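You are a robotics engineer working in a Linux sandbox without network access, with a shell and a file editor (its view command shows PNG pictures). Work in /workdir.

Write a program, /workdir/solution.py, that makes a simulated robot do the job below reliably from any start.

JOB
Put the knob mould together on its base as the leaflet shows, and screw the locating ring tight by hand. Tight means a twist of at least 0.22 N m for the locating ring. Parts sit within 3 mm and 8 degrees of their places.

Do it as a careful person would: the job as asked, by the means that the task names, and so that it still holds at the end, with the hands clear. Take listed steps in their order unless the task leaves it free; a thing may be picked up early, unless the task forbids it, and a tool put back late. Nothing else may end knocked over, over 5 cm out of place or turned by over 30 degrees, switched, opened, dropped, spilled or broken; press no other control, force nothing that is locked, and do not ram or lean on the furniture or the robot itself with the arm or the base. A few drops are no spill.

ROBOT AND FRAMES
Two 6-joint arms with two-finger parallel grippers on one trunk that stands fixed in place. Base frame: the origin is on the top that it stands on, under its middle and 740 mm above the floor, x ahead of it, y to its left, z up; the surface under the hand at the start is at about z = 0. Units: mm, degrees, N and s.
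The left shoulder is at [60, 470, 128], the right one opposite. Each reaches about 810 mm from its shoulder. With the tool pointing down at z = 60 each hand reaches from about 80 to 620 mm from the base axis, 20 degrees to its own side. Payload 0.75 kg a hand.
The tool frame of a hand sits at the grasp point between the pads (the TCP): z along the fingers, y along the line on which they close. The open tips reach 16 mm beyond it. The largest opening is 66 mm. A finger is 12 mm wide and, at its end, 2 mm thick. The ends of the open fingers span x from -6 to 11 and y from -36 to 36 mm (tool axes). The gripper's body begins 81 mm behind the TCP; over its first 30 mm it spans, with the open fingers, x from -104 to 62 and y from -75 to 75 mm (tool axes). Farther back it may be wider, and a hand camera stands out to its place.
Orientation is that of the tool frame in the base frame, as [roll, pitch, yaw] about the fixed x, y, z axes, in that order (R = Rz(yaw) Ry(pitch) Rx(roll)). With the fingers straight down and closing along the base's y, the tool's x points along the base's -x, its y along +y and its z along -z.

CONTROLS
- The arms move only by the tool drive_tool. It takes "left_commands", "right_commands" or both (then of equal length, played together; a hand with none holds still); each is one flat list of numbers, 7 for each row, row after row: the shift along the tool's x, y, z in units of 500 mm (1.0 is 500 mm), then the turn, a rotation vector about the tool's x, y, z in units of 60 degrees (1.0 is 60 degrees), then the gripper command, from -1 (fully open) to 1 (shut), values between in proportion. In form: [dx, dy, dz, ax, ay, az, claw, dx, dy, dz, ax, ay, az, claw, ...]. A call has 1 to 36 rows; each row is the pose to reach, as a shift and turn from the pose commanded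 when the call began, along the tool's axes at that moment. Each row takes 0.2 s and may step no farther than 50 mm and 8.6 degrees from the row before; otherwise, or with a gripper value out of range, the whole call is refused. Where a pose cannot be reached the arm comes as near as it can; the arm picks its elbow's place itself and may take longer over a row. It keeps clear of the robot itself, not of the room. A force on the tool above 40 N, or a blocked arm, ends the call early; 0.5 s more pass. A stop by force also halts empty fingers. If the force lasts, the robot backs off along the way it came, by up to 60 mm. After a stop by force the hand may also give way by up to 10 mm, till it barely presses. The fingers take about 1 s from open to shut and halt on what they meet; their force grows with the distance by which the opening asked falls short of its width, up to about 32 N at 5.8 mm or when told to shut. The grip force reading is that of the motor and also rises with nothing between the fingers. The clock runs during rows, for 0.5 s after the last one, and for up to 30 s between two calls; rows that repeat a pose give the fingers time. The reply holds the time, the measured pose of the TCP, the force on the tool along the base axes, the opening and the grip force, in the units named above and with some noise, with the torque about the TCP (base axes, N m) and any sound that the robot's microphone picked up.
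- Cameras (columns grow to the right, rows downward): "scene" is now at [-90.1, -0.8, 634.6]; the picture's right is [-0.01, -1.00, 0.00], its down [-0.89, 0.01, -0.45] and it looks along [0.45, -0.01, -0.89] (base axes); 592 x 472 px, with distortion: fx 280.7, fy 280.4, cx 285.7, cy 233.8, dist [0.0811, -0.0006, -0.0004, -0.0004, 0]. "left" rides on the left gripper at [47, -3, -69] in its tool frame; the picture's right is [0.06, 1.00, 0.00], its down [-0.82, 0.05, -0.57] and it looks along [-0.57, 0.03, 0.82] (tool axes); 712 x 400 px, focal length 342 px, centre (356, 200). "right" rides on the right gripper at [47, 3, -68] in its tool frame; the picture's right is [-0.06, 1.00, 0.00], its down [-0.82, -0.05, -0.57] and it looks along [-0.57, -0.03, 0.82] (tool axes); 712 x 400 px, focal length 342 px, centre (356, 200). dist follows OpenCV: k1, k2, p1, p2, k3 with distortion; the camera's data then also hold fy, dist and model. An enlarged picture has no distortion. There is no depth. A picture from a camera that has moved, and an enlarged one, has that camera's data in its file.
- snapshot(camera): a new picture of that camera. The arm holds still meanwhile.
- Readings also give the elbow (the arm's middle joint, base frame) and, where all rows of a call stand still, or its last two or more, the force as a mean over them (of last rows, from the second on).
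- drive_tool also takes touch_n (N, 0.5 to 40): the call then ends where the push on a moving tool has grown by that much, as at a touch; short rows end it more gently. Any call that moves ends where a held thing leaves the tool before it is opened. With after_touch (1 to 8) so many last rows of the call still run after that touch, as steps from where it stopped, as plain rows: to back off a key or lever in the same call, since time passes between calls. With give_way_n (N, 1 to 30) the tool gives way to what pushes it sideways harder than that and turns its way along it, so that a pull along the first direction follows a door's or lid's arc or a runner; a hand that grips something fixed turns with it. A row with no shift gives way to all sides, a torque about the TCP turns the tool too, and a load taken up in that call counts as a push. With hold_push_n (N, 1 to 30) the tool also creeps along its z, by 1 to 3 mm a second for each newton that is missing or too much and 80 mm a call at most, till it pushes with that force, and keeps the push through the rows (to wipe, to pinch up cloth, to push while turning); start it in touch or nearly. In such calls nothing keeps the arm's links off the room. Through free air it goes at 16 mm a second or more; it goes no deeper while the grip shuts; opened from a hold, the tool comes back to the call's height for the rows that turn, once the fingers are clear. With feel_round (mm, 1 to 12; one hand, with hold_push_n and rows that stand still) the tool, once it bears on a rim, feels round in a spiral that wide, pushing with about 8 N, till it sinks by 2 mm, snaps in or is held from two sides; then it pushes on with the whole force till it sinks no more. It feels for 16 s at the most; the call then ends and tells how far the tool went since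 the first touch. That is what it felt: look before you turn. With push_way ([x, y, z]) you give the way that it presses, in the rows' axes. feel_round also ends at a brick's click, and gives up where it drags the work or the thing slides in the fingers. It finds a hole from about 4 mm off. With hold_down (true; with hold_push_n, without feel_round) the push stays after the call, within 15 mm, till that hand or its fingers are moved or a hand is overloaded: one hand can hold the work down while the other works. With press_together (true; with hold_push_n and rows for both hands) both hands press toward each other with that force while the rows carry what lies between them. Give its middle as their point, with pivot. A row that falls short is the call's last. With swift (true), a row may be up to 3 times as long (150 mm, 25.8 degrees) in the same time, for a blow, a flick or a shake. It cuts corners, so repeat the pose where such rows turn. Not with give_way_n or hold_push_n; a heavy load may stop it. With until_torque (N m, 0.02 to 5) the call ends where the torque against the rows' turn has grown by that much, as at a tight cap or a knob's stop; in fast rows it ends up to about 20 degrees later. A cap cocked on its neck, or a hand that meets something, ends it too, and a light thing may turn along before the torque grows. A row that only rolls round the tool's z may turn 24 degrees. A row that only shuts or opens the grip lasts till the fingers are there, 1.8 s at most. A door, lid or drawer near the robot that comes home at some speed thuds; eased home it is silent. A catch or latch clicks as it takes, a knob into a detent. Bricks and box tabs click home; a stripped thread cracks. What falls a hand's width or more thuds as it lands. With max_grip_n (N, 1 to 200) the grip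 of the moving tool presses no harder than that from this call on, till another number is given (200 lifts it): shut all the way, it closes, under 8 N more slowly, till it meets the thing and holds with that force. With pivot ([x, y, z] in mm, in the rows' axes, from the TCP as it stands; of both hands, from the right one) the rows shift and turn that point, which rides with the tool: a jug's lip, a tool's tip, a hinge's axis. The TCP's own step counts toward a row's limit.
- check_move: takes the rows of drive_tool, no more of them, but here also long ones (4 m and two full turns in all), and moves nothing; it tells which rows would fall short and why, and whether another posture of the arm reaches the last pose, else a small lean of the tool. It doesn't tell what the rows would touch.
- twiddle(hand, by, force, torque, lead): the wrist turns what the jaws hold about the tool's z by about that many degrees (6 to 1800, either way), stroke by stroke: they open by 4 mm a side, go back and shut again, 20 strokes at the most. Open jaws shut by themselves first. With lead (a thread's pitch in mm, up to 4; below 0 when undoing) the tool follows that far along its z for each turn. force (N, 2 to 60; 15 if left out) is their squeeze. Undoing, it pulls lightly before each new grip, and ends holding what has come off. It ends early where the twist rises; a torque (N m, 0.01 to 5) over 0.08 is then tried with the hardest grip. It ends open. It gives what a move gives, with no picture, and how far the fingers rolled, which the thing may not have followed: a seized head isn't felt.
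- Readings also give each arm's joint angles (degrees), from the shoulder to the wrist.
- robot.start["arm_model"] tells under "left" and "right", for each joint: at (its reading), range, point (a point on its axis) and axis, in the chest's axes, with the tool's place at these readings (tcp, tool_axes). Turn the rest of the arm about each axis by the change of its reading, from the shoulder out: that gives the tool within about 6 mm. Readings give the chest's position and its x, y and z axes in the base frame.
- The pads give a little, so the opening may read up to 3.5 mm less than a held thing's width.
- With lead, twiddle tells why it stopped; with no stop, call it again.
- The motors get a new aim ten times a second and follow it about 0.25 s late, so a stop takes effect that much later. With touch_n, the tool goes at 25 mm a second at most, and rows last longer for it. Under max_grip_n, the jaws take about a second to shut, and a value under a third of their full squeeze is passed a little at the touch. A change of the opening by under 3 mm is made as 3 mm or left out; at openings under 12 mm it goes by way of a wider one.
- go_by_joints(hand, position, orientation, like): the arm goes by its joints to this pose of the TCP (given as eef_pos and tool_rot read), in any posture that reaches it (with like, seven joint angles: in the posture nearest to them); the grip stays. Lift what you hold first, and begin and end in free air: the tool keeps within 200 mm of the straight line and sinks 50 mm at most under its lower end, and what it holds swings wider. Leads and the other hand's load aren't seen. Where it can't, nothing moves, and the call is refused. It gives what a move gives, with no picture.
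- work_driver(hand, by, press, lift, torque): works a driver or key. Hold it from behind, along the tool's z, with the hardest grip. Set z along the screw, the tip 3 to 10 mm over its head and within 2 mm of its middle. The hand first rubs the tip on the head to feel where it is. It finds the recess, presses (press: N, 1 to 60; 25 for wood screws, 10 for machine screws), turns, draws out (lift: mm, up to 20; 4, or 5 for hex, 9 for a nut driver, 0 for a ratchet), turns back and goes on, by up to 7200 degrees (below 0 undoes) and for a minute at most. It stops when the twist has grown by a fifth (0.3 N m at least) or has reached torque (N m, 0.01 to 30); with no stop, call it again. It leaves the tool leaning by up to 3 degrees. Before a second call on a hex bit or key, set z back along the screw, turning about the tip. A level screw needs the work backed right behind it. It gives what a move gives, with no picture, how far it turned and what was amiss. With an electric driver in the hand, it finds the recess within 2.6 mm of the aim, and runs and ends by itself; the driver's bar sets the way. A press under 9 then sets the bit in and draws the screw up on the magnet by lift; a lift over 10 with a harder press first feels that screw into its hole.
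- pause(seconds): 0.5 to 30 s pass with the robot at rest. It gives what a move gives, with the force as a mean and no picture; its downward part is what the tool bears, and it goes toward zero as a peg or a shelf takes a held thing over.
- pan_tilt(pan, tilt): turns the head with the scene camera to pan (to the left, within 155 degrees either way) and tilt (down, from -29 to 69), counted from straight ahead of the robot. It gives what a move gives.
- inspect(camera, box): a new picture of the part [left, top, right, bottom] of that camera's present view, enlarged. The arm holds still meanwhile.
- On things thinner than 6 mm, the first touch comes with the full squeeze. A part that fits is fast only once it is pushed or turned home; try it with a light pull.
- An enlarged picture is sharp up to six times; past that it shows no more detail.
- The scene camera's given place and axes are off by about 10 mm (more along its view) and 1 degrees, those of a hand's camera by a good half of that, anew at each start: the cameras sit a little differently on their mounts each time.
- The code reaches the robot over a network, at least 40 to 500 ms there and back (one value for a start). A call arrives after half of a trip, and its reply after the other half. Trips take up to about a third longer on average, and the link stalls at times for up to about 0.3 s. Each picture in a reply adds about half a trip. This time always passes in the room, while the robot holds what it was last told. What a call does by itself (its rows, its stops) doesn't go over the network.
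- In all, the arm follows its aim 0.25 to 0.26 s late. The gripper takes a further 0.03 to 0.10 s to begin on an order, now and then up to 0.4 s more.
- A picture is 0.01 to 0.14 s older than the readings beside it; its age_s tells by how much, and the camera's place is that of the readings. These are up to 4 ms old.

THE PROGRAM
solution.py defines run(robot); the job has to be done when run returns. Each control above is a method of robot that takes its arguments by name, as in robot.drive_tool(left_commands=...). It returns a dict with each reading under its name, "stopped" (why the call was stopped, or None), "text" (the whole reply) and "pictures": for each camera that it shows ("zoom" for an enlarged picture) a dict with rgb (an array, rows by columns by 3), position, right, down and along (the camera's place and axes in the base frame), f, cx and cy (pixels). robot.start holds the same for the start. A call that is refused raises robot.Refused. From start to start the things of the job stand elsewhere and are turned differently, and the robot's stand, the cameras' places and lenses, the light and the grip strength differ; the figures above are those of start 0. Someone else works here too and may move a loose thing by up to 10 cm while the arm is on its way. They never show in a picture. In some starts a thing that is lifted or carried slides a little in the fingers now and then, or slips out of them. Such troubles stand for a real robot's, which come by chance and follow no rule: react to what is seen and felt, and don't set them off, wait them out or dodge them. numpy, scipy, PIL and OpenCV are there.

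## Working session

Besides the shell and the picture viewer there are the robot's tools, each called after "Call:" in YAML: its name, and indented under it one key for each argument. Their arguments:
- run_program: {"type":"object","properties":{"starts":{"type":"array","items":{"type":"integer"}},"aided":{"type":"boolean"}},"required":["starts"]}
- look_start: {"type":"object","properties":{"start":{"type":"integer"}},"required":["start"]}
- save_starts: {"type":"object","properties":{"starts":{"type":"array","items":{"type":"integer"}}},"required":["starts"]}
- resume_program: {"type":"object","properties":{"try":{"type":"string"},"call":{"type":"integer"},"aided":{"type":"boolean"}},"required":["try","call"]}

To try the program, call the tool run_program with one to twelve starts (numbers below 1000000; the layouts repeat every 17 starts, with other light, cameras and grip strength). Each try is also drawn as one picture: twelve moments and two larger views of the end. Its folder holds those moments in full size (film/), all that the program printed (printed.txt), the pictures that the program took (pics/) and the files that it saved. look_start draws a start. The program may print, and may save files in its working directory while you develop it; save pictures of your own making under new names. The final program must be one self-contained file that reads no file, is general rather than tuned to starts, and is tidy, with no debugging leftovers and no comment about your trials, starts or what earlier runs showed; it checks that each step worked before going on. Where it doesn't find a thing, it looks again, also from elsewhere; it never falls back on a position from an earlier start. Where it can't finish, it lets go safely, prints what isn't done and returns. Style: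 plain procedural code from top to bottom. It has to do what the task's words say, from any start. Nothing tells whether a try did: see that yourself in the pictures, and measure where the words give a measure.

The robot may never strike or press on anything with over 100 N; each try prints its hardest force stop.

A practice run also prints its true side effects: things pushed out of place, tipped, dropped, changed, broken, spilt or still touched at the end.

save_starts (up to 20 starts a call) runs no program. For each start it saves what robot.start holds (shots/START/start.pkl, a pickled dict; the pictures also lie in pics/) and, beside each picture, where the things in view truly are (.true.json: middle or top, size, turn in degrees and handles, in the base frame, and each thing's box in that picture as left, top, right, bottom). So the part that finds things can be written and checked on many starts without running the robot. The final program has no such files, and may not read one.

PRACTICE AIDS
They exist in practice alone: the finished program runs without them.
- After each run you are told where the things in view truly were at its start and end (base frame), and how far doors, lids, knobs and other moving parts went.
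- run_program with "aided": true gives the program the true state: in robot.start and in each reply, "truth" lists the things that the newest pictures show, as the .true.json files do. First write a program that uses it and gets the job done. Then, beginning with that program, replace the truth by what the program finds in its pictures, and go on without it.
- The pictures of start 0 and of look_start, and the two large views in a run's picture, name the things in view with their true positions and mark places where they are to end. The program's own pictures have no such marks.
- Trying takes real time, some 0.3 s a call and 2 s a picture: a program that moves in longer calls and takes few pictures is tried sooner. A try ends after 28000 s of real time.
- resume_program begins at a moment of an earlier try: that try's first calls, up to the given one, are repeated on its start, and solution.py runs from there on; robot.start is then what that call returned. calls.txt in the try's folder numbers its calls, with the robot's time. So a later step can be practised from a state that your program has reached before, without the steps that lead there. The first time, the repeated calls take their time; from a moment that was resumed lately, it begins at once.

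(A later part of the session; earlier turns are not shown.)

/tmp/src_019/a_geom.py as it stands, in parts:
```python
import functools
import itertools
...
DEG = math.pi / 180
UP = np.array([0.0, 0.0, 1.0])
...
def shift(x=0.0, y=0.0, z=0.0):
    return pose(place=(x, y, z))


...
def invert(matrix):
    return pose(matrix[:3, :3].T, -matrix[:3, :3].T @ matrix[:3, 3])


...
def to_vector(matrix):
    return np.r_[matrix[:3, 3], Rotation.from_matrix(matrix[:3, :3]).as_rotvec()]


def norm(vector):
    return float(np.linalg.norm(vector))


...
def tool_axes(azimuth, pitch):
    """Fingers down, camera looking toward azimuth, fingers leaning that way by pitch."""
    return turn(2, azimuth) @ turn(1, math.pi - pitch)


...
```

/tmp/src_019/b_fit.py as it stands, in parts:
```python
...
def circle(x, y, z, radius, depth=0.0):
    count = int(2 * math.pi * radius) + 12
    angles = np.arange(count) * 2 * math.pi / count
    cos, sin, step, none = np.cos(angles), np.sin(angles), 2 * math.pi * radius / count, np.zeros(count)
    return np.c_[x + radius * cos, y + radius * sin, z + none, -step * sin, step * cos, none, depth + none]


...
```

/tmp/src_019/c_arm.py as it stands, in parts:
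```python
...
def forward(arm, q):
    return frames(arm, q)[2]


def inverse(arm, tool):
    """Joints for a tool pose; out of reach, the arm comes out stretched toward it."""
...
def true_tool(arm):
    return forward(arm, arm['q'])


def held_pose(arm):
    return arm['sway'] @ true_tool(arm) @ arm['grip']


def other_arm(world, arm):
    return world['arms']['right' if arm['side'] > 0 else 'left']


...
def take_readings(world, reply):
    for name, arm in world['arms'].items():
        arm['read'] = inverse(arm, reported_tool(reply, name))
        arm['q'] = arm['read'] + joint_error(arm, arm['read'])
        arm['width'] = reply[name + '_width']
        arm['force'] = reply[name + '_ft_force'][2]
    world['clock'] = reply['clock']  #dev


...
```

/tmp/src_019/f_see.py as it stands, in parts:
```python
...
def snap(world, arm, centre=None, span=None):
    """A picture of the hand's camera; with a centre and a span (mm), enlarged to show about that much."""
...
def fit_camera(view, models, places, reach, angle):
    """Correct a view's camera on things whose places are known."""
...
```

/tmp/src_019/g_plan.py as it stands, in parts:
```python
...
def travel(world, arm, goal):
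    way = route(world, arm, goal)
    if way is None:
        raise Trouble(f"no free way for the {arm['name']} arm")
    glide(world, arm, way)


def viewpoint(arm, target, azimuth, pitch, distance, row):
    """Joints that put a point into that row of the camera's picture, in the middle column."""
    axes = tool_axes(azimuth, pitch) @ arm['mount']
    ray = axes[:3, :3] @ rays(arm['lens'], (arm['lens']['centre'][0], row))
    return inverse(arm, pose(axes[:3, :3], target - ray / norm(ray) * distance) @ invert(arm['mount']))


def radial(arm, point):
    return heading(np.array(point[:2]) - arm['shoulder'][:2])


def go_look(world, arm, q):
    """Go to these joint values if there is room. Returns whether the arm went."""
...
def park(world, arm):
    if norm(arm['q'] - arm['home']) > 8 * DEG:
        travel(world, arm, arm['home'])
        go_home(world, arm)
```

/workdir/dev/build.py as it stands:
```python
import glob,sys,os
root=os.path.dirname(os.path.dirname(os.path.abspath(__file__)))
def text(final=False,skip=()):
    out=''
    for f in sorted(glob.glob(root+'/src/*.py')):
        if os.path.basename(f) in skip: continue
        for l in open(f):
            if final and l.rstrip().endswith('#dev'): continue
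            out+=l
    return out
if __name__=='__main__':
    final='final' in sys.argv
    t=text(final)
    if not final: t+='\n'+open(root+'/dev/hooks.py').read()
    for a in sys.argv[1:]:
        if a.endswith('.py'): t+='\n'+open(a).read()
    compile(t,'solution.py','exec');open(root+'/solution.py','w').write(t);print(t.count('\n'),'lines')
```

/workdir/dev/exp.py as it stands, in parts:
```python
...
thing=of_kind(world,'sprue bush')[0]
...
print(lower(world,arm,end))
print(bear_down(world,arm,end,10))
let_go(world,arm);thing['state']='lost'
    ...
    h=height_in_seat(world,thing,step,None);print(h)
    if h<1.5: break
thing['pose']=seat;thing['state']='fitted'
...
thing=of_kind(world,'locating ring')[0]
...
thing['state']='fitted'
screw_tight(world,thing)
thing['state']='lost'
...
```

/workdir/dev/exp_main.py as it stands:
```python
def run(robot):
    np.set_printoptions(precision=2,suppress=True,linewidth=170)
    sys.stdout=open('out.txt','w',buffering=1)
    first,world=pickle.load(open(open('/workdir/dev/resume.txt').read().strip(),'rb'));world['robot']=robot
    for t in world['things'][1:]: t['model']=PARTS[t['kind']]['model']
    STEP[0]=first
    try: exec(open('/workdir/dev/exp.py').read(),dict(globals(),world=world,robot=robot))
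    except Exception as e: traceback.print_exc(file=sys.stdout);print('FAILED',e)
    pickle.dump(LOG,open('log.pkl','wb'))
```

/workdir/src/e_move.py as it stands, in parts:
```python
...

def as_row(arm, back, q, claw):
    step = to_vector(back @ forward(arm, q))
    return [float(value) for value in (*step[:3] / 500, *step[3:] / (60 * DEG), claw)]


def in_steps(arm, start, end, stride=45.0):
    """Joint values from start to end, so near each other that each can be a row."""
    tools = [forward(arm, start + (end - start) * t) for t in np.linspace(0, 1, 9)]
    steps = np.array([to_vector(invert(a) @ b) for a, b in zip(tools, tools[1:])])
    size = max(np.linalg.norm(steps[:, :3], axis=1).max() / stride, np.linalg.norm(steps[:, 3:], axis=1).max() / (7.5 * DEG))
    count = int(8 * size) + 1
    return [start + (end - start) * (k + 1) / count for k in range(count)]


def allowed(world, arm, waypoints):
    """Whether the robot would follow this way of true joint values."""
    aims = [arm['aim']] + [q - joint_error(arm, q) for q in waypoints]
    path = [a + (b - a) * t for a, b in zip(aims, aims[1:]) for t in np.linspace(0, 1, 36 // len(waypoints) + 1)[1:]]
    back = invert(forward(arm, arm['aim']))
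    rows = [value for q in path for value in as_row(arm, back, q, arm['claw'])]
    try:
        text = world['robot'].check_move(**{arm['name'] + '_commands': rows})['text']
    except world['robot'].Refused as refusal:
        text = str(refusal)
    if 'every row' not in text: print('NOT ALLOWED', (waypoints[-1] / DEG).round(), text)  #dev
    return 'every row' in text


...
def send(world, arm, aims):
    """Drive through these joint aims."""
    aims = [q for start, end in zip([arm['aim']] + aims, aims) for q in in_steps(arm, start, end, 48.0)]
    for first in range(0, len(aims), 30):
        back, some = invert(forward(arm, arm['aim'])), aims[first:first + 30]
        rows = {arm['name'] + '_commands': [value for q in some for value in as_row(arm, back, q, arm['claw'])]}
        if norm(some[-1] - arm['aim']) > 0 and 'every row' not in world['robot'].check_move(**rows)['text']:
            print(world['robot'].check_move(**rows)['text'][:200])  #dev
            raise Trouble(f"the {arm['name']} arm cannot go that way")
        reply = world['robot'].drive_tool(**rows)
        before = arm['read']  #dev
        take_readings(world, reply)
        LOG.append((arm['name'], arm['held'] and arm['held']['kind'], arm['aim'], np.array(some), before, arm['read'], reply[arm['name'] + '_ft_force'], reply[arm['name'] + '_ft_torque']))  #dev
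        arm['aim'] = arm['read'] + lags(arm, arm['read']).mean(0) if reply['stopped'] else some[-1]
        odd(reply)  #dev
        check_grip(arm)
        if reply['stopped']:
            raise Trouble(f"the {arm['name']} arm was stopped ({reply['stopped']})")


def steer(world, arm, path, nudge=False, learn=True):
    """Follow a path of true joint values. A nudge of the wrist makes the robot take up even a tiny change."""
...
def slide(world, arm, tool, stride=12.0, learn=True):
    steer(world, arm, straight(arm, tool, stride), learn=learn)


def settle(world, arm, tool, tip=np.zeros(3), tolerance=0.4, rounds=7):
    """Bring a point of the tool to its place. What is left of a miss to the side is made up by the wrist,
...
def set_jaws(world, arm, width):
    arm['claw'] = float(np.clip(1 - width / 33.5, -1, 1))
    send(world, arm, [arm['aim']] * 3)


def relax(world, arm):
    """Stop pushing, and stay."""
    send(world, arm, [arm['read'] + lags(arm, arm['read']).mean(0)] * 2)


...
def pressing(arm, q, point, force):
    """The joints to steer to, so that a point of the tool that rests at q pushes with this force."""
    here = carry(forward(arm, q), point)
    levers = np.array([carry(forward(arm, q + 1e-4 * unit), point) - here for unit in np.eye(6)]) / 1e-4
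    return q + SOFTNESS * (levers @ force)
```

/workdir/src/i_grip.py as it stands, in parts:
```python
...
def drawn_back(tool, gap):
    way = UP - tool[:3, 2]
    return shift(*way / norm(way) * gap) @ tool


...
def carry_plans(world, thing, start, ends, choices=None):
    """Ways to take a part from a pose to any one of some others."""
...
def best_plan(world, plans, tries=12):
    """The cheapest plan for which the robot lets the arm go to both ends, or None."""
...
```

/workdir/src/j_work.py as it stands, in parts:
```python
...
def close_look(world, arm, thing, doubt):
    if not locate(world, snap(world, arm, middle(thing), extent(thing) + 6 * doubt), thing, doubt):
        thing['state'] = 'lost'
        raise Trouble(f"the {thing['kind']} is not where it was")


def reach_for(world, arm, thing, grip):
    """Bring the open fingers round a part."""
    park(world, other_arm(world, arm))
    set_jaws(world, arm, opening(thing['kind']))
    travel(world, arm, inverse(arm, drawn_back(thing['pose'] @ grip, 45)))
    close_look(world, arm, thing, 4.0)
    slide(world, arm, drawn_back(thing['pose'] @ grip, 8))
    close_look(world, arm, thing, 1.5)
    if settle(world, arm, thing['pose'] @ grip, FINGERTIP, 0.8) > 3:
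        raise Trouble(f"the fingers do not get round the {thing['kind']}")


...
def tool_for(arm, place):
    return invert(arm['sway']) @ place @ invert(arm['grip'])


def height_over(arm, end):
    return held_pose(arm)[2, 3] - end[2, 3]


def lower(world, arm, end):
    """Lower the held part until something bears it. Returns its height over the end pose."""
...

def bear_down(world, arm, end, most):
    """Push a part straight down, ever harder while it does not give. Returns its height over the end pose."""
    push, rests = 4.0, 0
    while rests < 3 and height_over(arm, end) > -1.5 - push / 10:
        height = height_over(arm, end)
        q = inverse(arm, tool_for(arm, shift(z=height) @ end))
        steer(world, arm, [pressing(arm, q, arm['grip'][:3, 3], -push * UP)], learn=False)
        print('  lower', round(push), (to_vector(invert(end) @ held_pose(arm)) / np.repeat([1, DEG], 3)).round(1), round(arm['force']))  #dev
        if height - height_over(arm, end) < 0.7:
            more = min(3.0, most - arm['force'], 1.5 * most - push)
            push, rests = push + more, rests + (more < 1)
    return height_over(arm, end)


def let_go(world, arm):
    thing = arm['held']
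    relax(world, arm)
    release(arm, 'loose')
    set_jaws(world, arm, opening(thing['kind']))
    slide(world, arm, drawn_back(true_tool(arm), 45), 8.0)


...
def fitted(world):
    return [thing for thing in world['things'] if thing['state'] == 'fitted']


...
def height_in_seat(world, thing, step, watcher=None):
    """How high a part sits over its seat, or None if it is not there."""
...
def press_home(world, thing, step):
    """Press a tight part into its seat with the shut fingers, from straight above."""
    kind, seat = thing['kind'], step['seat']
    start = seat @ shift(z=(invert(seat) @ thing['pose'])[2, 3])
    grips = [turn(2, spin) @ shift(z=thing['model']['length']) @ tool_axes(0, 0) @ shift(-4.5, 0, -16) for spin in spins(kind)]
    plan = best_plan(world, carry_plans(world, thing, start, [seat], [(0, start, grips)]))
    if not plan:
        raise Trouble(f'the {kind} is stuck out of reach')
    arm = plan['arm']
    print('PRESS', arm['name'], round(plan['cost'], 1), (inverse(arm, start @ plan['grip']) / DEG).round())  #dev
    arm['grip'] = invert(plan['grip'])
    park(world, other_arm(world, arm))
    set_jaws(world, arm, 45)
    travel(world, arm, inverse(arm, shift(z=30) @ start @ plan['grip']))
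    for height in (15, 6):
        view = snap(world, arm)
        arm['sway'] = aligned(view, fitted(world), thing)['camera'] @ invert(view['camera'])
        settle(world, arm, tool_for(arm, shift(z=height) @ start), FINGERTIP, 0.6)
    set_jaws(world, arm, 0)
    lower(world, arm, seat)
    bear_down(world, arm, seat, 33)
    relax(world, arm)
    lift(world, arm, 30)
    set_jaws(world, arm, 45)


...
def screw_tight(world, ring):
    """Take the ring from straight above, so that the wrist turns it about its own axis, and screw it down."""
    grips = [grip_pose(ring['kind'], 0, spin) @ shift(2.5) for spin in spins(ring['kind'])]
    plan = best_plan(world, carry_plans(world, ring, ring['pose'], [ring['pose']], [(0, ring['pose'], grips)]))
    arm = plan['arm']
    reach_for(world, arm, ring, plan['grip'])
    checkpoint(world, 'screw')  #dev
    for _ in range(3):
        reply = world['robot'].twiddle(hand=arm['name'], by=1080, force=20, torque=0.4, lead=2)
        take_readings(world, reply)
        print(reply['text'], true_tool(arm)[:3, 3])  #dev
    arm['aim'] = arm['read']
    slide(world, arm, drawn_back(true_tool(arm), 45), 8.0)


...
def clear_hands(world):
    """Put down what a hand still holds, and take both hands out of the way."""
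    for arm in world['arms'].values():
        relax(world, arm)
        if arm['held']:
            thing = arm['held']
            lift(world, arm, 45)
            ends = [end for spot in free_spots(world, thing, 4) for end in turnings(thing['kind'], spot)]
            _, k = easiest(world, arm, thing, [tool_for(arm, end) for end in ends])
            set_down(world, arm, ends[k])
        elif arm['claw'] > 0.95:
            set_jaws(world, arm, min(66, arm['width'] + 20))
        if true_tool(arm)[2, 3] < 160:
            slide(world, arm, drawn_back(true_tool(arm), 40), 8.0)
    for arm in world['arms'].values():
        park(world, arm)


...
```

Call:
resume_program:
  try: "019_start28"
  call: 1053

```text
start 28: the program ran to its end; ended at 1631 s after 85 calls; force stops 0; side effects: none; picture: runs/021_start28/film.png
truly, at the start (base frame, mm): ejector plate middle [134.0, 281.0, 7.0], turned 116.0 degrees; core plate middle [254.0, 352.0, 9.0], turned -91.0 degrees; cavity plate middle [362.0, 188.0, 14.0], turned -89.0 degrees; ejector pin middle [305.0, -155.0, 34.0], turned -90.0 degrees; guide pillar middle [305.0, -305.0, 37.0], turned -90.0 degrees; return spring middle [85.0, 113.0, 10.0], turned 99.0 degrees; core insert middle [148.0, -197.0, 10.0], turned 97.0 degrees; ejector pin middle [305.0, -205.0, 34.0], turned -90.0 degrees; guide pillar middle [305.0, -355.0, 37.0], turned -90.0 degrees; return spring middle [362.0, -174.0, 10.0], turned 135.0 degrees; core insert middle [411.0, 50.0, 10.0], turned 64.0 degrees; sprue bush middle [473.0, -205.0, 18.0], turned -115.0 degrees; locating ring middle [329.0, -83.0, 10.0], turned 68.0 degrees; mould leaflet middle [551.0, 47.0, 133.0], turned -92.0 degrees; mould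 base middle [240.0, 10.0, 24.0], turned -90.0 degrees
truly, at the end (base frame, mm): ejector plate middle [241.0, 9.0, 21.0], turned 91.0 degrees; core plate middle [241.0, 9.0, 57.0], turned -90.0 degrees; cavity plate middle [241.0, 9.0, 80.0], turned -90.0 degrees; guide pillar middle [241.0, -55.0, 59.0], turned -63.0 degrees; guide pillar middle [241.0, 73.0, 59.0], turned -43.0 degrees; sprue bush middle [241.0, 9.0, 99.0], turned -130.0 degrees; locating ring middle [329.0, -83.0, 10.0], turned 68.0 degrees; mould base middle [241.0, 9.0, 24.0], turned -90.0 degrees; mould leaflet middle [551.0, 47.0, 133.0], turned -92.0 degrees
```

```bash
cd /workdir; cat runs/021_start28/out.txt | cut -c1-250 | grep -v "^left_\|^right_\|^chest\|^head\|joints allow" | head -120
```

```text
STEP 11
PLAN sprue bush right 2.8 [ 471. -205.   -1.] [239.   9.  66.] [  18.  -53.   88.   50.   53. -103.] [ 68. -68.  97.  13.  22. -18.]
  miss [-1.23  2.29 13.15 -0.68 -0.07 -0.38] in hand [23.9 -0.2 39.7] [-36.9   0.4]
  miss [ 0.68 -1.03 -0.78  0.06 -0.25 -0.01] in hand [23.8 -0.2 39.8] [-36.9   0.4]
  miss [-0.19 -0.23  0.5   0.29 -0.09 -0.03] in hand [23.9 -0.2 39.7] [-37.    0.1]
True
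  lower 12 [-0.1  1.3 17.7  0.4 -0.1  0.2] 8
17.744975553520305
  lower 4 [-0.3  1.3 17.4  0.4  0.2  0.1] 8
  lower 6 [ 0.   1.2 17.3  0.4  0.2 -0.1] 7
  lower 9 [ 0.   1.4 17.3  0.4  0.1 -0.3] 12
  lower 8 [ 0.   1.4 17.2  0.4  0.  -0. ] 8
  lower 10 [ 0.2  0.6 15.2  0.1 -0.1 -0.3] 13
  lower 10 [ 0.2  0.8 14.9  0.2 -0.1 -0. ] 14
  lower 6 [ 0.3  0.5 14.7  0.1 -0.  -0.2] 6
  lower 9 [ 0.3  1.2 14.3  0.4 -0.2 -0.1] 10
14.304157100342422
  SEAT sprue bush [ 0.56  0.99 16.28 -1.24  0.02 -0.  ] [0.48, 0.96, 0.95, 0.95, 0.95, 0.96] 168.0
16.277413643049
Traceback (most recent call last):
  File "solution.py", line 1793, in run
    try: exec(open('/workdir/dev/exp.py').read(),dict(globals(),world=world,robot=robot))
         ~~~~^^^^^^^^^^^^^^^^^^^^^^^^^^^^^^^^^^^^^^^^^^^^^^^^^^^^^^^^^^^^^^^^^^^^^^^^^^^^
  File "<string>", line 16, in <module>
  File "solution.py", line 1615, in press_home
    raise Trouble(f'the {kind} is stuck out of reach')
<run_path>.Trouble: the sprue bush is stuck out of reach
FAILED the sprue bush is stuck out of reach
```

```bash
cd /workdir; python - <<'E'
p='src/j_work.py';s=open(p).read()
s=s.replace("""    plan = best_plan(world, carry_plans(world, thing, start, [seat], [(0, start, grips)]))
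""","""    park_both(world)
    plan = best_plan(world, carry_plans(world, thing, start, [seat], [(0, start, grips)]))
""").replace("""    park(world, other_arm(world, arm))
    set_jaws(world, arm, 45)
    travel""","""    set_jaws(world, arm, 45)
    travel""").replace("""    for arm in world['arms'].values():
        park(world, arm)
""","""    park_both(world)
""").replace("""    plan = best_plan(world, carry_plans(world, ring,""","""    park_both(world)
    plan = best_plan(world, carry_plans(world, ring,""")
open(p,'w').write(s)
p='src/g_plan.py';s=open(p).read()
s+='''

def park_both(world):
    for arm in world['arms'].values():
        park(world, arm)
'''
open(p,'w').write(s)
E
python dev/build.py dev/exp_main.py
```

```text
1799 lines
```

Call:
resume_program:
  try: "019_start28"
  call: 1053

```text
start 28: the program ran to its end; ended at 1684 s after 127 calls; force stops 1, the hardest at 40 N; side effects: km bush is still touched; picture: runs/022_start28/film.png
truly, at the start (base frame, mm): ejector plate middle [134.0, 281.0, 7.0], turned 116.0 degrees; core plate middle [254.0, 352.0, 9.0], turned -91.0 degrees; cavity plate middle [362.0, 188.0, 14.0], turned -89.0 degrees; ejector pin middle [305.0, -155.0, 34.0], turned -90.0 degrees; guide pillar middle [305.0, -305.0, 37.0], turned -90.0 degrees; return spring middle [85.0, 113.0, 10.0], turned 99.0 degrees; core insert middle [148.0, -197.0, 10.0], turned 97.0 degrees; ejector pin middle [305.0, -205.0, 34.0], turned -90.0 degrees; guide pillar middle [305.0, -355.0, 37.0], turned -90.0 degrees; return spring middle [362.0, -174.0, 10.0], turned 135.0 degrees; core insert middle [411.0, 50.0, 10.0], turned 64.0 degrees; sprue bush middle [473.0, -205.0, 18.0], turned -115.0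 degrees; locating ring middle [329.0, -83.0, 10.0], turned 68.0 degrees; mould leaflet middle [551.0, 47.0, 133.0], turned -92.0 degrees; mould base middle [240.0, 10.0, 24.0], turned -90.0 degrees
truly, at the end (base frame, mm): ejector plate middle [241.0, 9.0, 21.0], turned 91.0 degrees; core plate middle [241.0, 9.0, 57.0], turned -90.0 degrees; cavity plate middle [241.0, 9.0, 80.0], turned -90.0 degrees; guide pillar middle [241.0, -55.0, 59.0], turned -63.0 degrees; guide pillar middle [241.0, 73.0, 59.0], turned -44.0 degrees; sprue bush middle [241.0, 9.0, 85.0], turned -130.0 degrees; locating ring middle [329.0, -83.0, 10.0], turned 68.0 degrees; mould base middle [241.0, 10.0, 24.0], turned -90.0 degrees; mould leaflet middle [551.0, 47.0, 133.0], turned -92.0 degrees
```

```bash
cd /workdir; cat runs/022_start28/out.txt | cut -c1-250 | grep -v "^left_\|^right_\|^chest\|^head\|joints allow" | head -120
```

```text
STEP 11
PLAN sprue bush right 2.8 [ 471. -205.   -1.] [239.   9.  66.] [  18.  -53.   88.   50.   53. -103.] [ 68. -68.  97.  13.  22. -18.]
  miss [-0.79  1.42 11.36 -1.16 -0.54 -0.04] in hand [23.7 -0.3 39.9] [-37.2   0.4]
  miss [ 0.2  -0.14  0.71  0.04 -0.3  -0.09] in hand [23.6 -0.4 40. ] [-37.1   0.3]
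True
  lower 13 [-0.1  2.4 18.3  1.  -0.1 -0.2] 6
18.30698488370915
  lower 4 [-0.2  0.6 18.   0.1  0.1  0.1] 1
  lower 7 [-0.   0.8 17.9  0.2  0.  -0.2] 12
  lower 5 [ 0.1  0.7 17.7  0.2  0.  -0.1] 8
  lower 7 [ 0.   0.7 17.6  0.1  0.   0. ] 12
  lower 5 [ 0.  -0.7 16.6 -0.1  0.  -0.2] 7
  lower 5 [ 0.  -1.  16.1 -0.2  0.1  0.1] 8
  lower 7 [ 0.1 -0.6 15.6 -0.1  0.   0. ] 10
15.624953059414509
  SEAT sprue bush [ 0.19  0.47 16.47  0.03  0.32 -0.  ] [0.3, 0.86, 0.88, 0.94, 0.95, 0.93] 163.0
16.47029920912263
PRESS left 0.3 [-69. -49.  54.  -0.  85.   6.]
  lower 7 [-0.3 -1.3 13.  -0.6 -0.1 -0.1] 18
  lower 4 [-0.5 -0.5 12.8 -0.1  0.1 -0. ] -1
  lower 7 [-0.8  0.3 12.9 -0.2  0.1  0.1] 18
  lower 10 [-1.1  0.9 12.8 -0.1  0.1 -0.3] 17
  lower 13 [-1.1  1.2 12.5  0.   0.1  0.1] 20
  lower 16 [-1.3  1.6 12.   0.1  0.3 -0.3] 18
  lower 19 [-2.9 -0.2 10.5 -0.1  0.1 -0.1] 21
  lower 19 [-3.2 -0.2 10.  -0.1  0.1 -0.1] 24
  lower 22 [-3.1  0.1  9.8 -0.   0.2 -0.4] 25
  lower 25 [-3.1  0.3  9.5  0.   0.2 -0.1] 28
  lower 28 [-3.   0.4  8.5 -0.   0.2 -0.2] 24
  lower 28 [-2.3  0.7  6.8  0.   0.1 -0.2] 28
  lower 28 [-2.1  1.   4.7  0.   0.1 -0.2] 26
  lower 28 [-2.1  0.9  3.2  0.   0.1 -0.1] 27
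  lower 28 [-2.   0.7  2.2  0.   0.1 -0.1] 27
  lower 28 [-1.9  0.8  0.9 -0.1  0.1 -0.1] 31
  lower 28 [-1.6  0.4  0.6 -0.2  0.1 -0.1] 36
  lower 25 [-1.6  0.5  0.6 -0.2  0.1 -0.1] 30
  lower 28 [-1.6  0.5  0.6 -0.2  0.1 -0.1] 31
   >> stopped in row 3 (left hand): the force on the tool passed its limit at 40 N (the readings are from after the stop); the commanded pose is now the measured one
Traceback (most recent call last):
  File "solution.py", line 1797, in run
    try: exec(open('/workdir/dev/exp.py').read(),dict(globals(),world=world,robot=robot))
         ~~~~^^^^^^^^^^^^^^^^^^^^^^^^^^^^^^^^^^^^^^^^^^^^^^^^^^^^^^^^^^^^^^^^^^^^^^^^^^^^
  File "<string>", line 16, in <module>
  File "solution.py", line 1633, in press_home
    bear_down(world, arm, seat, 33)
    ~~~~~~~~~^^^^^^^^^^^^^^^^^^^^^^
  File "solution.py", line 1470, in bear_down
    steer(world, arm, [pressing(arm, q, arm['grip'][:3, 3], -push * UP)], learn=False)
    ~~~~~^^^^^^^^^^^^^^^^^^^^^^^^^^^^^^^^^^^^^^^^^^^^^^^^^^^^^^^^^^^^^^^^^^^^^^^^^^^^^
  File "solution.py", line 581, in steer
    send(world, arm, aims + [aim] * 2)
    ~~~~^^^^^^^^^^^^^^^^^^^^^^^^^^^^^^
  File "solution.py", line 559, in send
    raise Trouble(f"the {arm['name']} arm was stopped ({reply['stopped']})")
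<run_path>.Trouble: the left arm was stopped (stopped in row 3 (left hand): the force on the tool passed its limit at 40 N (the readings are from after the stop); the commanded pose is now the measured one)
FAILED the left arm was stopped (stopped in row 3 (left hand): the force on the tool passed its limit at 40 N (the readings are from after the stop); the commanded pose is now the measured one)
```

```bash
cd /workdir; python - <<'E'
p='src/j_work.py';s=open(p).read()
a=s.index('def bear_down(');b=s.index('def let_go(')
s=s[:a]+'''def bear_down(world, arm, end, pushes):
    """Push a part straight down with one force after another, each for as long as the part gives to it."""
    for push in pushes:
        height = math.inf
        while -1.5 - push / 10 < height_over(arm, end) < height - 0.8:
            height = height_over(arm, end)
            q = inverse(arm, tool_for(arm, shift(z=height) @ end))
            steer(world, arm, [pressing(arm, q, arm['grip'][:3, 3], -push * UP)], learn=False)
            print('  lower', round(push), (to_vector(invert(end) @ held_pose(arm)) / np.repeat([1, DEG], 3)).round(1), round(arm['force']))  #dev
        if arm['force'] > 34:
            break
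    return height_over(arm, end)


'''+s[b:]
s=s.replace("""    lower(world, arm, seat)
    bear_down(world, arm, seat, 33)
""","""    with contextlib.suppress(Trouble):  # a stop by force only ends the push
        lower(world, arm, seat)
        bear_down(world, arm, seat, (15, 22, 28, 32, 35, 38, 41))
""")
open(p,'w').write(s)
p='src/a_geom.py';s=open(p).read()
s=s.replace("import functools","import contextlib\nimport functools")
open(p,'w').write(s)
p='dev/exp.py';s=open(p).read()
s=s.replace("bear_down(world,arm,end,10)","bear_down(world,arm,end,(6,10))").replace("if h<1.5","if h<2.5")
open(p,'w').write(s)
E
python dev/build.py dev/exp_main.py
```

```text
1801 lines
```

Call:
resume_program:
  try: "019_start28"
  call: 1053

```text
start 28: the program ran to its end; ended at 2029 s after 267 calls; force stops 0; side effects: none; picture: runs/023_start28/film.png
truly, at the start (base frame, mm): ejector plate middle [134.0, 281.0, 7.0], turned 116.0 degrees; core plate middle [254.0, 352.0, 9.0], turned -91.0 degrees; cavity plate middle [362.0, 188.0, 14.0], turned -89.0 degrees; ejector pin middle [305.0, -155.0, 34.0], turned -90.0 degrees; guide pillar middle [305.0, -305.0, 37.0], turned -90.0 degrees; return spring middle [85.0, 113.0, 10.0], turned 99.0 degrees; core insert middle [148.0, -197.0, 10.0], turned 97.0 degrees; ejector pin middle [305.0, -205.0, 34.0], turned -90.0 degrees; guide pillar middle [305.0, -355.0, 37.0], turned -90.0 degrees; return spring middle [362.0, -174.0, 10.0], turned 135.0 degrees; core insert middle [411.0, 50.0, 10.0], turned 64.0 degrees; sprue bush middle [473.0, -205.0, 18.0], turned -115.0 degrees; locating ring middle [329.0, -83.0, 10.0], turned 68.0 degrees; mould leaflet middle [551.0, 47.0, 133.0],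 turned -92.0 degrees; mould base middle [240.0, 10.0, 24.0], turned -90.0 degrees
truly, at the end (base frame, mm): ejector plate middle [241.0, 9.0, 21.0], turned 91.0 degrees; core plate middle [240.0, 10.0, 57.0], turned -90.0 degrees; cavity plate middle [241.0, 11.0, 80.0], turned -91.0 degrees; guide pillar middle [240.0, -54.0, 59.0], turned -60.0 degrees; guide pillar middle [241.0, 74.0, 59.0], turned -43.0 degrees; sprue bush middle [240.0, 11.0, 85.0], turned -131.0 degrees; locating ring middle [241.0, 11.0, 98.0], turned 91.0 degrees; red test plug middle [222.0, 636.0, 6.0], turned 0.0 degrees; brown test plug middle [270.0, 636.0, 6.0], turned 0.0 degrees; blue test plug middle [174.0, 636.0, 6.0], turned 0.0 degrees; yellow test plug middle [318.0, 636.0, 6.0], turned 0.0 degrees
```

```bash
cd /workdir; cat runs/023_start28/out.txt | cut -c1-450 | grep -v "^left_\|^right_\|^chest\|^head\|joints allow" | head -120
```

```text
STEP 11
PLAN sprue bush right 2.8 [ 471. -205.   -1.] [239.   9.  66.] [  18.  -53.   88.   50.   53. -103.] [ 68. -68.  97.  13.  22. -18.]
  miss [-2.31  1.56 10.23 -0.92  0.51  0.27] in hand [25.6  0.6 39.6] [-37.1  -1.1]
  miss [-0.21 -0.82 -0.07 -0.05 -0.35  0.29] in hand [25.5  0.6 39.9] [-37.   -0.9]
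  miss [ 0.6   0.21  1.11  0.28  0.27 -0.5 ] in hand [25.6  0.6 39.8] [-37.1  -1.3]
  miss [ 0.02 -0.03  0.09  0.02  0.12 -0.32] in hand [25.5  0.5 39.8] [-37.1  -0.9]
True
  lower 12 [-0.1  2.6 17.7  0.8  0.1 -0.1] 8
17.71244943294012
  lower 6 [-0.7 -0.7 15.3 -0.1 -0.1  0. ] 9
  lower 6 [-0.6 -0.7 15.2 -0.1 -0.1  0.2] 11
  lower 10 [-0.6 -0.2 15.1  0.1 -0.1  0. ] 15
15.095807791581962
  SEAT sprue bush [ 0.46  0.77 16.71 -0.15 -1.32 -0.  ] [0.41, 0.42, 0.9, 0.95, 0.96, 0.97] 169.0
16.71183675146075
PRESS left 0.3 [-69. -49.  54.  -0.  85.   6.]
  lower 6 [ 1.  -1.2 13.4 -0.4 -0.3 -0. ] 19
  lower 15 [-0.5  1.3 12.3  0.1  0.   0.1] 17
  lower 15 [-1.3  3.1 12.   0.6  0.2 -0.3] 17
  lower 22 [-0.7  1.   9.6  0.2  0.2 -0. ] 19
  lower 22 [-1.   1.2  8.1  0.2  0.2  0.2] 24
  lower 22 [-0.9  1.2  5.3  0.2  0.  -0. ] 23
  lower 22 [-0.5  1.5  2.9  0.2  0.1 -0.5] 24
  lower 22 [-0.6  1.3  1.4  0.2  0.1 -0.1] 23
  lower 22 [-0.6  1.1  0.7  0.2  0.1 -0.1] 28
  lower 28 [-0.5  1.   0.6  0.1  0.1  0.1] 38
  SEAT sprue bush [-0.27  0.5   1.79 -0.27 -0.28 -0.  ] [0.93, 0.96, 0.94, 0.96, 0.26, 0.12] 132.0
1.7894914991556163
STEP 12
PLAN locating ring right 1.1 [329. -83.  -1.] [239.   9.  86.] [ 50. -56.  91.  20.  41. -54.] [ 69. -59.  78.   3.  52.  -8.]
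  miss [-2.03 -0.2   6.52 -0.82 -0.09 -0.42] in hand [ 7.3  0.  21.8] [-19.6  -0.3]
  miss [ 0.66 -0.99  1.2   0.22 -0.6   0.37] in hand [ 7.5 -0.1 21.5] [-19.7  -0.4]
  miss [ 0.57  0.9   1.77  0.12  0.22 -0.05] in hand [ 7.4 -0.1 21.4] [-19.5  -0.4]
  miss [ 0.13 -0.31  0.91  0.13  0.51  0.23] in hand [ 7.4 -0.2 21.4] [-19.4  -0. ]
True
  lower 0 [ 0.2  0.7  5.3  0.1 -0.  -0.1] 13
5.299102859585503
  SEAT locating ring [-0.11 -0.45  4.77  0.07 -0.78 -0.  ] [0.8, 0.8, 0.8, 0.26] 235.0
4.766337959759667
   checkpoint w_12_screw_1852.pkl
clock: 1897.3
fingers rolled: 249.0
strokes: 6
stopped: the arm has no room for the strokes [239.91  10.08 104.1 ]
clock: 1961.7
fingers rolled: 331.0
strokes: 6 [239.31  10.38 102.3 ]
clock: 2004.0
fingers rolled: 114.0
strokes: 4
stopped: the arm has no room for the strokes [238.91  10.47 104.4 ]
  SEAT locating ring [ 0.29 -0.74  1.44  0.25  0.63  0.  ] [0.84, 0.84, 0.85, 0.2] 286.0
1.4445464896446936
```

```bash
cd /workdir; sed -n '/checkpoint w_12_screw/,$p' runs/023_start28/out.txt | cut -c1-200 | grep -v "^chest\|^head"; cat runs/023_start28/printed.txt | tail; tail -25 runs/023_start28/calls.txt
```

```text
   checkpoint w_12_screw_1852.pkl
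clock: 1897.3
left_eef_pos: [239.7, 9.8, 107.7]
left_tool_rot: [180.0, -0.5, -44.8]
left_ft_force: [0.4, -2.6, -0.3]
left_ft_torque: [0.09, 0.04, 0.07]
left_width: 40.8
left_gripper_force: 17.7
left_joint angles: [68.8, 28.9, 0.0, 71.5, -0.2, 79.0, -156.0]
left_elbow: [130.8, 286.1, 361.9]
right_eef_pos: [224.7, -356.6, 308.2]
right_tool_rot: [177.2, -0.2, -149.1]
right_ft_force: [-0.6, 0.3, -0.6]
right_ft_torque: [-0.01, 0.0, 0.0]
right_width: 61.5
right_gripper_force: 0.1
right_joint angles: [31.8, -27.8, 0.0, 101.0, 2.9, 106.9, 1.7]
right_elbow: [-14.0, -516.1, 421.0]
fingers rolled: 249.0
strokes: 6
stopped: the arm has no room for the strokes [239.91  10.08 104.1 ]
clock: 1961.7
left_eef_pos: [239.1, 10.1, 105.9]
left_tool_rot: [179.8, -0.8, -32.9]
left_ft_force: [1.5, -5.6, 3.7]
left_mean force: [0.88, -4.02, 1.21]
left_ft_torque: [0.19, 0.13, -0.02]
left_width: 62.1
left_gripper_force: 0.1
left_joint angles: [68.9, 28.7, 0.0, 72.3, -0.4, 78.2, -144.0]
left_elbow: [131.1, 286.9, 363.0]
right_eef_pos: [224.9, -356.4, 307.8]
right_tool_rot: [177.2, -0.3, -149.1]
right_ft_force: [-0.4, -0.5, -0.4]
right_mean force: [-0.03, -0.26, 0.0]
right_ft_torque: [-0.01, 0.01, 0.01]
right_width: 61.5
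right_gripper_force: 0.1
right_joint angles: [31.8, -27.6, 0.0, 101.0, 2.9, 106.9, 1.7]
right_elbow: [-13.0, -515.9, 421.0]
fingers rolled: 331.0
strokes: 6 [239.31  10.38 102.3 ]
clock: 2004.0
left_eef_pos: [238.7, 10.2, 108.0]
left_tool_rot: [-179.8, -1.0, -43.1]
left_ft_force: [-0.7, 1.5, 0.3]
left_ft_torque: [-0.39, 0.02, 0.03]
left_width: 41.4
left_gripper_force: 17.9
left_joint angles: [69.0, 28.5, 0.0, 72.2, -0.7, 78.4, -154.0]
left_elbow: [130.1, 287.0, 363.0]
right_eef_pos: [225.0, -356.4, 307.8]
right_tool_rot: [177.2, -0.3, -149.1]
right_ft_force: [-0.2, -0.5, -0.1]
right_ft_torque: [0.02, 0.0, 0.0]
right_width: 61.5
right_gripper_force: 0.0
right_joint angles: [31.8, -27.6, 0.0, 101.0, 2.9, 106.9, 1.7]
right_elbow: [-13.1, -514.9, 421.0]
fingers rolled: 114.0
strokes: 4
stopped: the arm has no room for the strokes [238.91  10.47 104.4 ]
  SEAT locating ring [ 0.29 -0.74  1.44  0.25  0.63  0.  ] [0.84, 0.84, 0.85, 0.2] 286.0
1.4445464896446936
1296 1845.8 s drive_tool
1297 1846.2 s inspect
1298 1847.1 s check_move
1299 1849.4 s drive_tool
1300 1849.8 s inspect
1301 1850.6 s check_move
1302 1852.4 s drive_tool
1303 1897.3 s twiddle
1304 1961.7 s twiddle
1305 2004.0 s twiddle
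1306 2004.4 s check_move
1307 2007.1 s drive_tool
1308 2007.5 s check_move
1309 2007.9 s check_move
1310 2014.8 s drive_tool
1311 2015.2 s check_move
1312 2017.6 s drive_tool
1313 2018.0 s inspect
1314 2019.7 s check_move
1315 2021.0 s drive_tool
1316 2021.4 s check_move
1317 2022.8 s drive_tool
1318 2023.2 s check_move
1319 2027.3 s drive_tool
1320 2028.4 s go_by_joints
```

View /workdir/runs/023_start28/film.png

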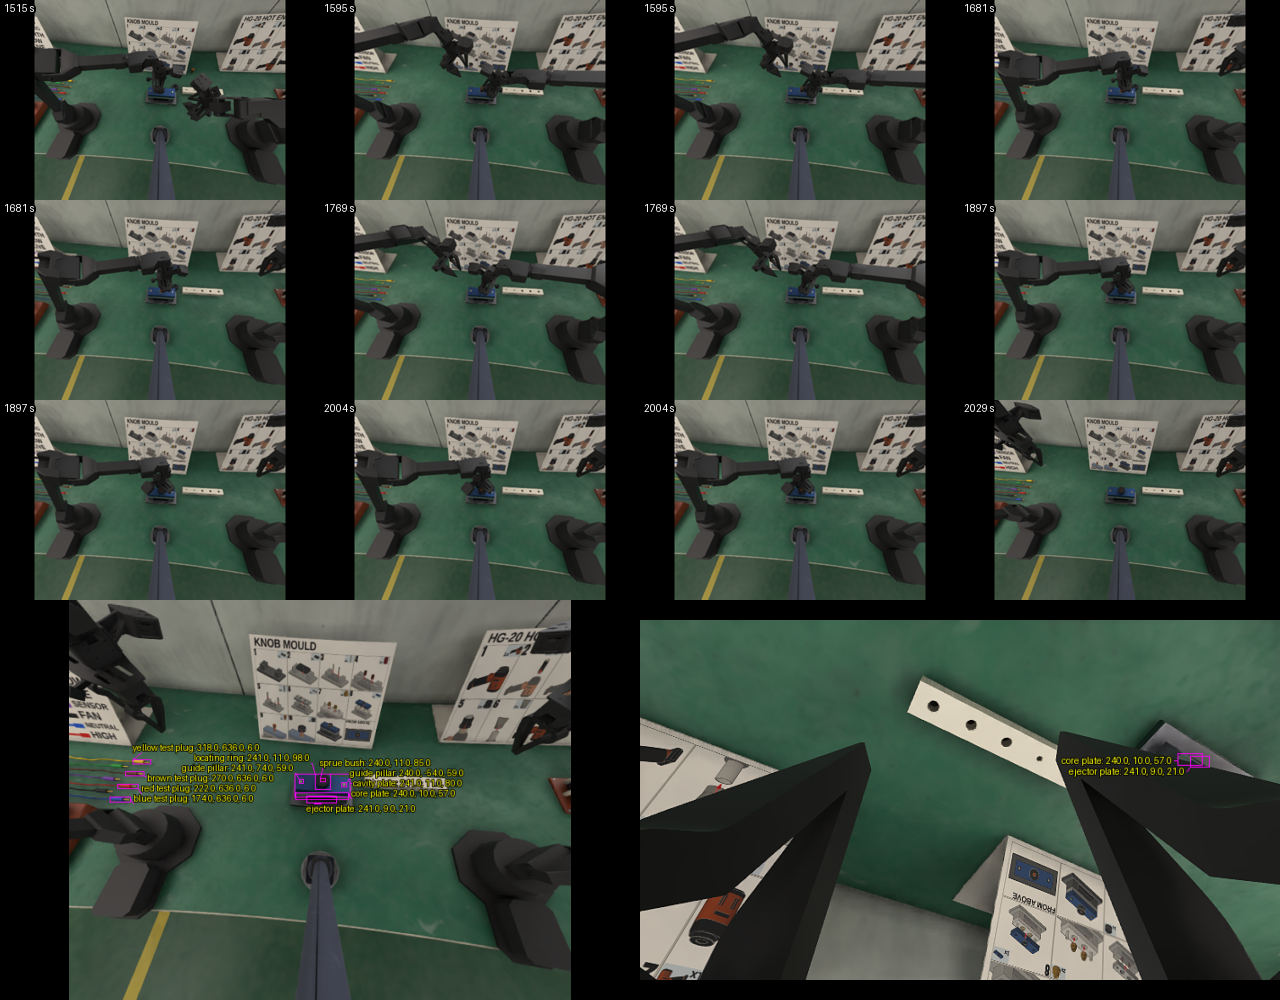

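```bash
cd /workdir
python - <<'E'
p='src/c_arm.py';s=open(p).read()
s=s.replace("""        arm['force'] = reply[name + '_ft_force'][2]
""","""        arm['force'], arm['twist'] = reply[name + '_ft_force'][2], reply[name + '_ft_torque'][2]
""")
open(p,'w').write(s)
p='dev/exp.py';s=open(p).read()
s=s[:s.index("screw_tight(world,thing)")]+'''
ring=thing;park_both(world)
arm=min(world['arms'].values(),key=lambda a:norm(a['shoulder']-seat[:3,3]))
def tool_at(roll):
    q=inverse(arm,shift(*ring['pose'][:3,3]+(0,0,4+16))@tool_axes(radial(arm,seat[:3,3]),0));q[5]=roll*DEG
    return forward(arm,q)
set_jaws(world,arm,62)
travel(world,arm,inverse(arm,shift(z=45)@tool_at(0)))
close_look(world,arm,ring,3);slide(world,arm,shift(z=8)@tool_at(0));close_look(world,arm,ring,1.5)
print(settle(world,arm,tool_at(0),np.array([0,0,12.]),0.6))
w=other_arm(world,arm)
def peek():
    v=snap(world,w,seat[:3,3]-(0,0,30),230)
    f=fit_camera(v,[t['model'] for t in fitted(world) if t is not ring],[t['pose'] for t in fitted(world) if t is not ring],4,3*DEG)
    print('   base',(to_vector(invert(seat)@v['camera']@invert(f['camera'])@seat)/np.repeat([1,DEG],3)).round(1),f['support'].round(1)[:2])
    cv2.imwrite(f"peek{world['clock']:.0f}.jpg",v['rgb'][:,:,::-1])
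print(go_look(world,w,viewpoint(w,seat[:3,3],radial(w,seat[:3,3]),50*DEG,360,130)));peek()
done=False
for k in range(7):
    a=arm['aim'].copy();a[5]=-130*DEG;send(world,arm,[a,a])
    print('stroke',k,settle(world,arm,tool_at(-130),np.array([0,0,12.]),0.6),true_tool(arm)[:3,3])
    set_jaws(world,arm,0);q0=arm['q'].copy();print(' width',arm['width'])
    steer(world,arm,[pressing(arm,q0,np.zeros(3),-3*UP)],learn=False)
    while arm['aim'][5]<125*DEG:
        a=arm['aim'].copy();a[5]+=(12 if arm['twist']<0.2 else 2)*DEG;send(world,arm,[a,a])
        print('  ',round(arm['read'][5]/DEG,1),round((arm['aim'][5]-arm['read'][5])/DEG,2),arm['twist'],round(arm['force']),true_tool(arm)[:3,3].round(1),arm['width'])
        if arm['twist']>0.3: peek()
        if arm['twist']>0.6: done=True;break
    relax(world,arm);set_jaws(world,arm,58);peek()
    if done: break
slide(world,arm,drawn_back(true_tool(arm),45),8.0)
thing['state']='lost'
print(height_in_seat(world,thing,step,None))
thing['state']='fitted'
clear_hands(world)
'''
open(p,'w').write(s)
E
python dev/build.py dev/exp_main.py
```

```text
1801 lines
```

Call:
resume_program:
  try: "019_start28"
  call: 1053

```text
start 28: the program ran to its end; ended at 1890 s after 282 calls; force stops 0; side effects: none; picture: runs/024_start28/film.png
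truly, at the start (base frame, mm): ejector plate middle [134.0, 281.0, 7.0], turned 116.0 degrees; core plate middle [254.0, 352.0, 9.0], turned -91.0 degrees; cavity plate middle [362.0, 188.0, 14.0], turned -89.0 degrees; ejector pin middle [305.0, -155.0, 34.0], turned -90.0 degrees; guide pillar middle [305.0, -305.0, 37.0], turned -90.0 degrees; return spring middle [85.0, 113.0, 10.0], turned 99.0 degrees; core insert middle [148.0, -197.0, 10.0], turned 97.0 degrees; ejector pin middle [305.0, -205.0, 34.0], turned -90.0 degrees; guide pillar middle [305.0, -355.0, 37.0], turned -90.0 degrees; return spring middle [362.0, -174.0, 10.0], turned 135.0 degrees; core insert middle [411.0, 50.0, 10.0], turned 64.0 degrees; sprue bush middle [473.0, -205.0, 18.0], turned -115.0 degrees; locating ring middle [329.0, -83.0, 10.0], turned 68.0 degrees; mould leaflet middle [551.0, 47.0, 133.0], turned -92.0 degrees; mould base middle [240.0, 10.0, 24.0], turned -90.0 degrees
truly, at the end (base frame, mm): ejector plate middle [241.0, 9.0, 21.0], turned 91.0 degrees; core plate middle [241.0, 9.0, 57.0], turned -90.0 degrees; cavity plate middle [241.0, 10.0, 80.0], turned -90.0 degrees; guide pillar middle [241.0, -54.0, 59.0], turned -65.0 degrees; guide pillar middle [241.0, 74.0, 59.0], turned -44.0 degrees; sprue bush middle [241.0, 10.0, 85.0], turned -131.0 degrees; locating ring middle [241.0, 10.0, 100.0], turned 149.0 degrees; mould base middle [241.0, 10.0, 24.0], turned -90.0 degrees; mould leaflet middle [551.0, 47.0, 133.0], turned -92.0 degrees
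```

```bash
cd /workdir; sed -n '/^PRESS/,$p' runs/024_start28/out.txt | cut -c1-200 | grep -v "  miss" | tr -s ' ' | head -150
```

```text
PRESS left 0.3 [-69. -49. 54. -0. 85. 6.]
 lower 8 [ 0.7 -1. 13. -0.4 -0.3 0.1] 17
 lower 15 [-0.6 1.5 12.1 0.2 0. 0.1] 15
 lower 15 [-0.8 1.3 12.1 0.1 0.1 0.1] 13
 lower 22 [-0.1 1.1 10. 0.2 0. -0.3] 23
 lower 22 [-0.5 1.1 8.9 0.1 0.1 0.3] 23
 lower 22 [ 0.2 1.6 5.5 0.2 0. -0. ] 21
 lower 22 [-0.1 1.3 4.6 0.3 0. -0.1] 23
 lower 22 [-0.8 1.2 1.9 0.1 0.1 -0.1] 22
 lower 22 [-0.4 1.3 0.5 0.2 -0.1 0.1] 28
 lower 22 [-0.4 1.2 0.4 0.2 -0. -0. ] 30
 lower 28 [-0.5 1.2 0.4 0.2 0. -0.2] 33
 lower 32 [-0.7 1.1 0.4 0. 0.2 -0.1] 36
 SEAT sprue bush [ 0.07 0.15 1.25 -0.3 -0.24 0. ] [0.96, 0.93, 0.93, 0.93, 0.27, 0.13] 129.0
1.2493061699857577
STEP 12
PLAN locating ring right 1.1 [329. -83. -1.] [239. 9. 86.] [ 50. -56. 91. 20. 41. -54.] [ 69. -59. 78. 3. 52. -8.]
True
 lower -4 [-0.2 2.1 3.9 0.6 -0. 0.1] 14
3.8929752238405513
 SEAT locating ring [-0.08 -0.21 4.83 0.09 -0.55 -0. ] [0.82, 0.82, 0.82, 0.32] 240.0
4.830450127439406
0.23992674243610138
True
 base [ 1.6 -1.3 1.7 0. 0.4 0. ] [0.8 0.8]
stroke 0 0.2368929530035947 [240.73 8.87 111.36]
 width 40.8
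 -119.0 0.35 0.07 9 [240.6 8.9 111.3] 40.8
 -106.9 0.24 0.11 9 [240.7 8.9 111.1] 40.8
 -95.2 0.54 0.09 9 [240.7 8.8 111. ] 40.8
 -83.0 0.34 0.1 10 [240.7 8.8 110.9] 40.8
 -71.2 0.47 0.04 9 [240.7 8.7 110.8] 40.8
 -58.9 0.22 0.07 8 [240.8 8.7 110.5] 40.8
 -47.0 0.32 0.05 9 [240.8 8.7 110.5] 40.8
 -35.2 0.54 0.08 8 [240.7 8.6 110.4] 40.8
 -23.0 0.33 0.07 8 [240.6 8.6 110.3] 40.8
 -11.1 0.44 0.07 8 [240.5 8.5 110.3] 40.8
 1.0 0.32 0.06 7 [240.5 8.5 110.2] 40.8
 13.1 0.18 0.08 6 [240.4 8.5 110.2] 40.8
 24.8 0.48 0.06 5 [240.3 8.5 110.1] 40.8
 37.0 0.27 0.07 5 [240.3 8.5 110. ] 40.8
 49.0 0.34 0.06 5 [240.2 8.5 110. ] 40.8
 60.9 0.43 0.04 4 [240.2 8.6 109.9] 40.8
 73.2 0.15 0.02 5 [240.1 8.6 109.8] 40.8
 85.2 0.16 0.04 5 [240.1 8.7 109.7] 40.8
 96.9 0.43 0.06 6 [240.1 8.8 109.6] 40.8
 108.7 0.61 0.05 6 [240.1 8.9 109.5] 40.8
 120.8 0.55 0.06 4 [239.9 9. 109.9] 40.8
 133.0 0.34 0.05 8 [239.9 9. 109.8] 40.8
 base [ 1. -1.2 1.3 -0. 0.2 -0. ] [0.9 0.7]
left hand would fall short: row 25, 26, 27, 28, 29, 30 (row 25: joint 6 at its end (1 is at the shoulder); short by 1.0 mm and 135.0 degrees; another posture of the arm reaches the last pose)
Traceback (most recent call last):
 File "solution.py", line 1799, in run
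 try: exec(open('/workdir/dev/exp.py').read(),dict(globals(),world=world,robot=robot))
 ~~~~^^^^^^^^^^^^^^^^^^^^^^^^^^^^^^^^^^^^^^^^^^^^^^^^^^^^^^^^^^^^^^^^^^^^^^^^^^^^
 File "<string>", line 54, in <module>
 File "solution.py", line 551, in send
 raise Trouble(f"the {arm['name']} arm cannot go that way")
<run_path>.Trouble: the left arm cannot go that way
FAILED the left arm cannot go that way
```

```bash
cd /workdir; python - <<'E'
p='src/e_move.py';s=open(p).read()
a=s.index('def as_row(');b=s.index('def in_steps(')
s=s[:a]+'''def as_rows(arm, aims):
    """The argument that drives the tool through these joint aims; a turn may grow past half a circle."""
    back, rows, last = invert(forward(arm, arm['aim'])), [], np.zeros(3)
    for q in aims:
        step = to_vector(back @ forward(arm, q))
        last = min(step[3:], step[3:] * (1 - 2 * math.pi / max(norm(step[3:]), 1e-6)), key=lambda twist: norm(twist - last))
        rows += [float(value) for value in (*step[:3] / 500, *last / (60 * DEG), arm['claw'])]
    return {arm['name'] + '_commands': rows}


'''+s[b:]
s=s.replace("""    back = invert(forward(arm, arm['aim']))
    rows = [value for q in path for value in as_row(arm, back, q, arm['claw'])]
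    try:
        text = world['robot'].check_move(**{arm['name'] + '_commands': rows})['text']""","""    try:
        text = world['robot'].check_move(**as_rows(arm, path))['text']""")
s=s.replace("""    for first in range(0, len(aims), 30):
        back, some = invert(forward(arm, arm['aim'])), aims[first:first + 30]
        rows = {arm['name'] + '_commands': [value for q in some for value in as_row(arm, back, q, arm['claw'])]}
""","""    for first in range(0, len(aims), 30):
        some = aims[first:first + 30]
        rows = as_rows(arm, some)
""")
open(p,'w').write(s)
p='dev/exp.py';s=open(p).read()
s=s.replace("(12 if arm['twist']<0.2 else 2)","(22 if k==0 else 8 if arm['twist']<0.17 else 2)").replace("-3*UP","-0*UP").replace("arm['twist']>0.6","arm['twist']>0.7")
open(p,'w').write(s)
E
python dev/build.py dev/exp_main.py
```

```text
1804 lines
```

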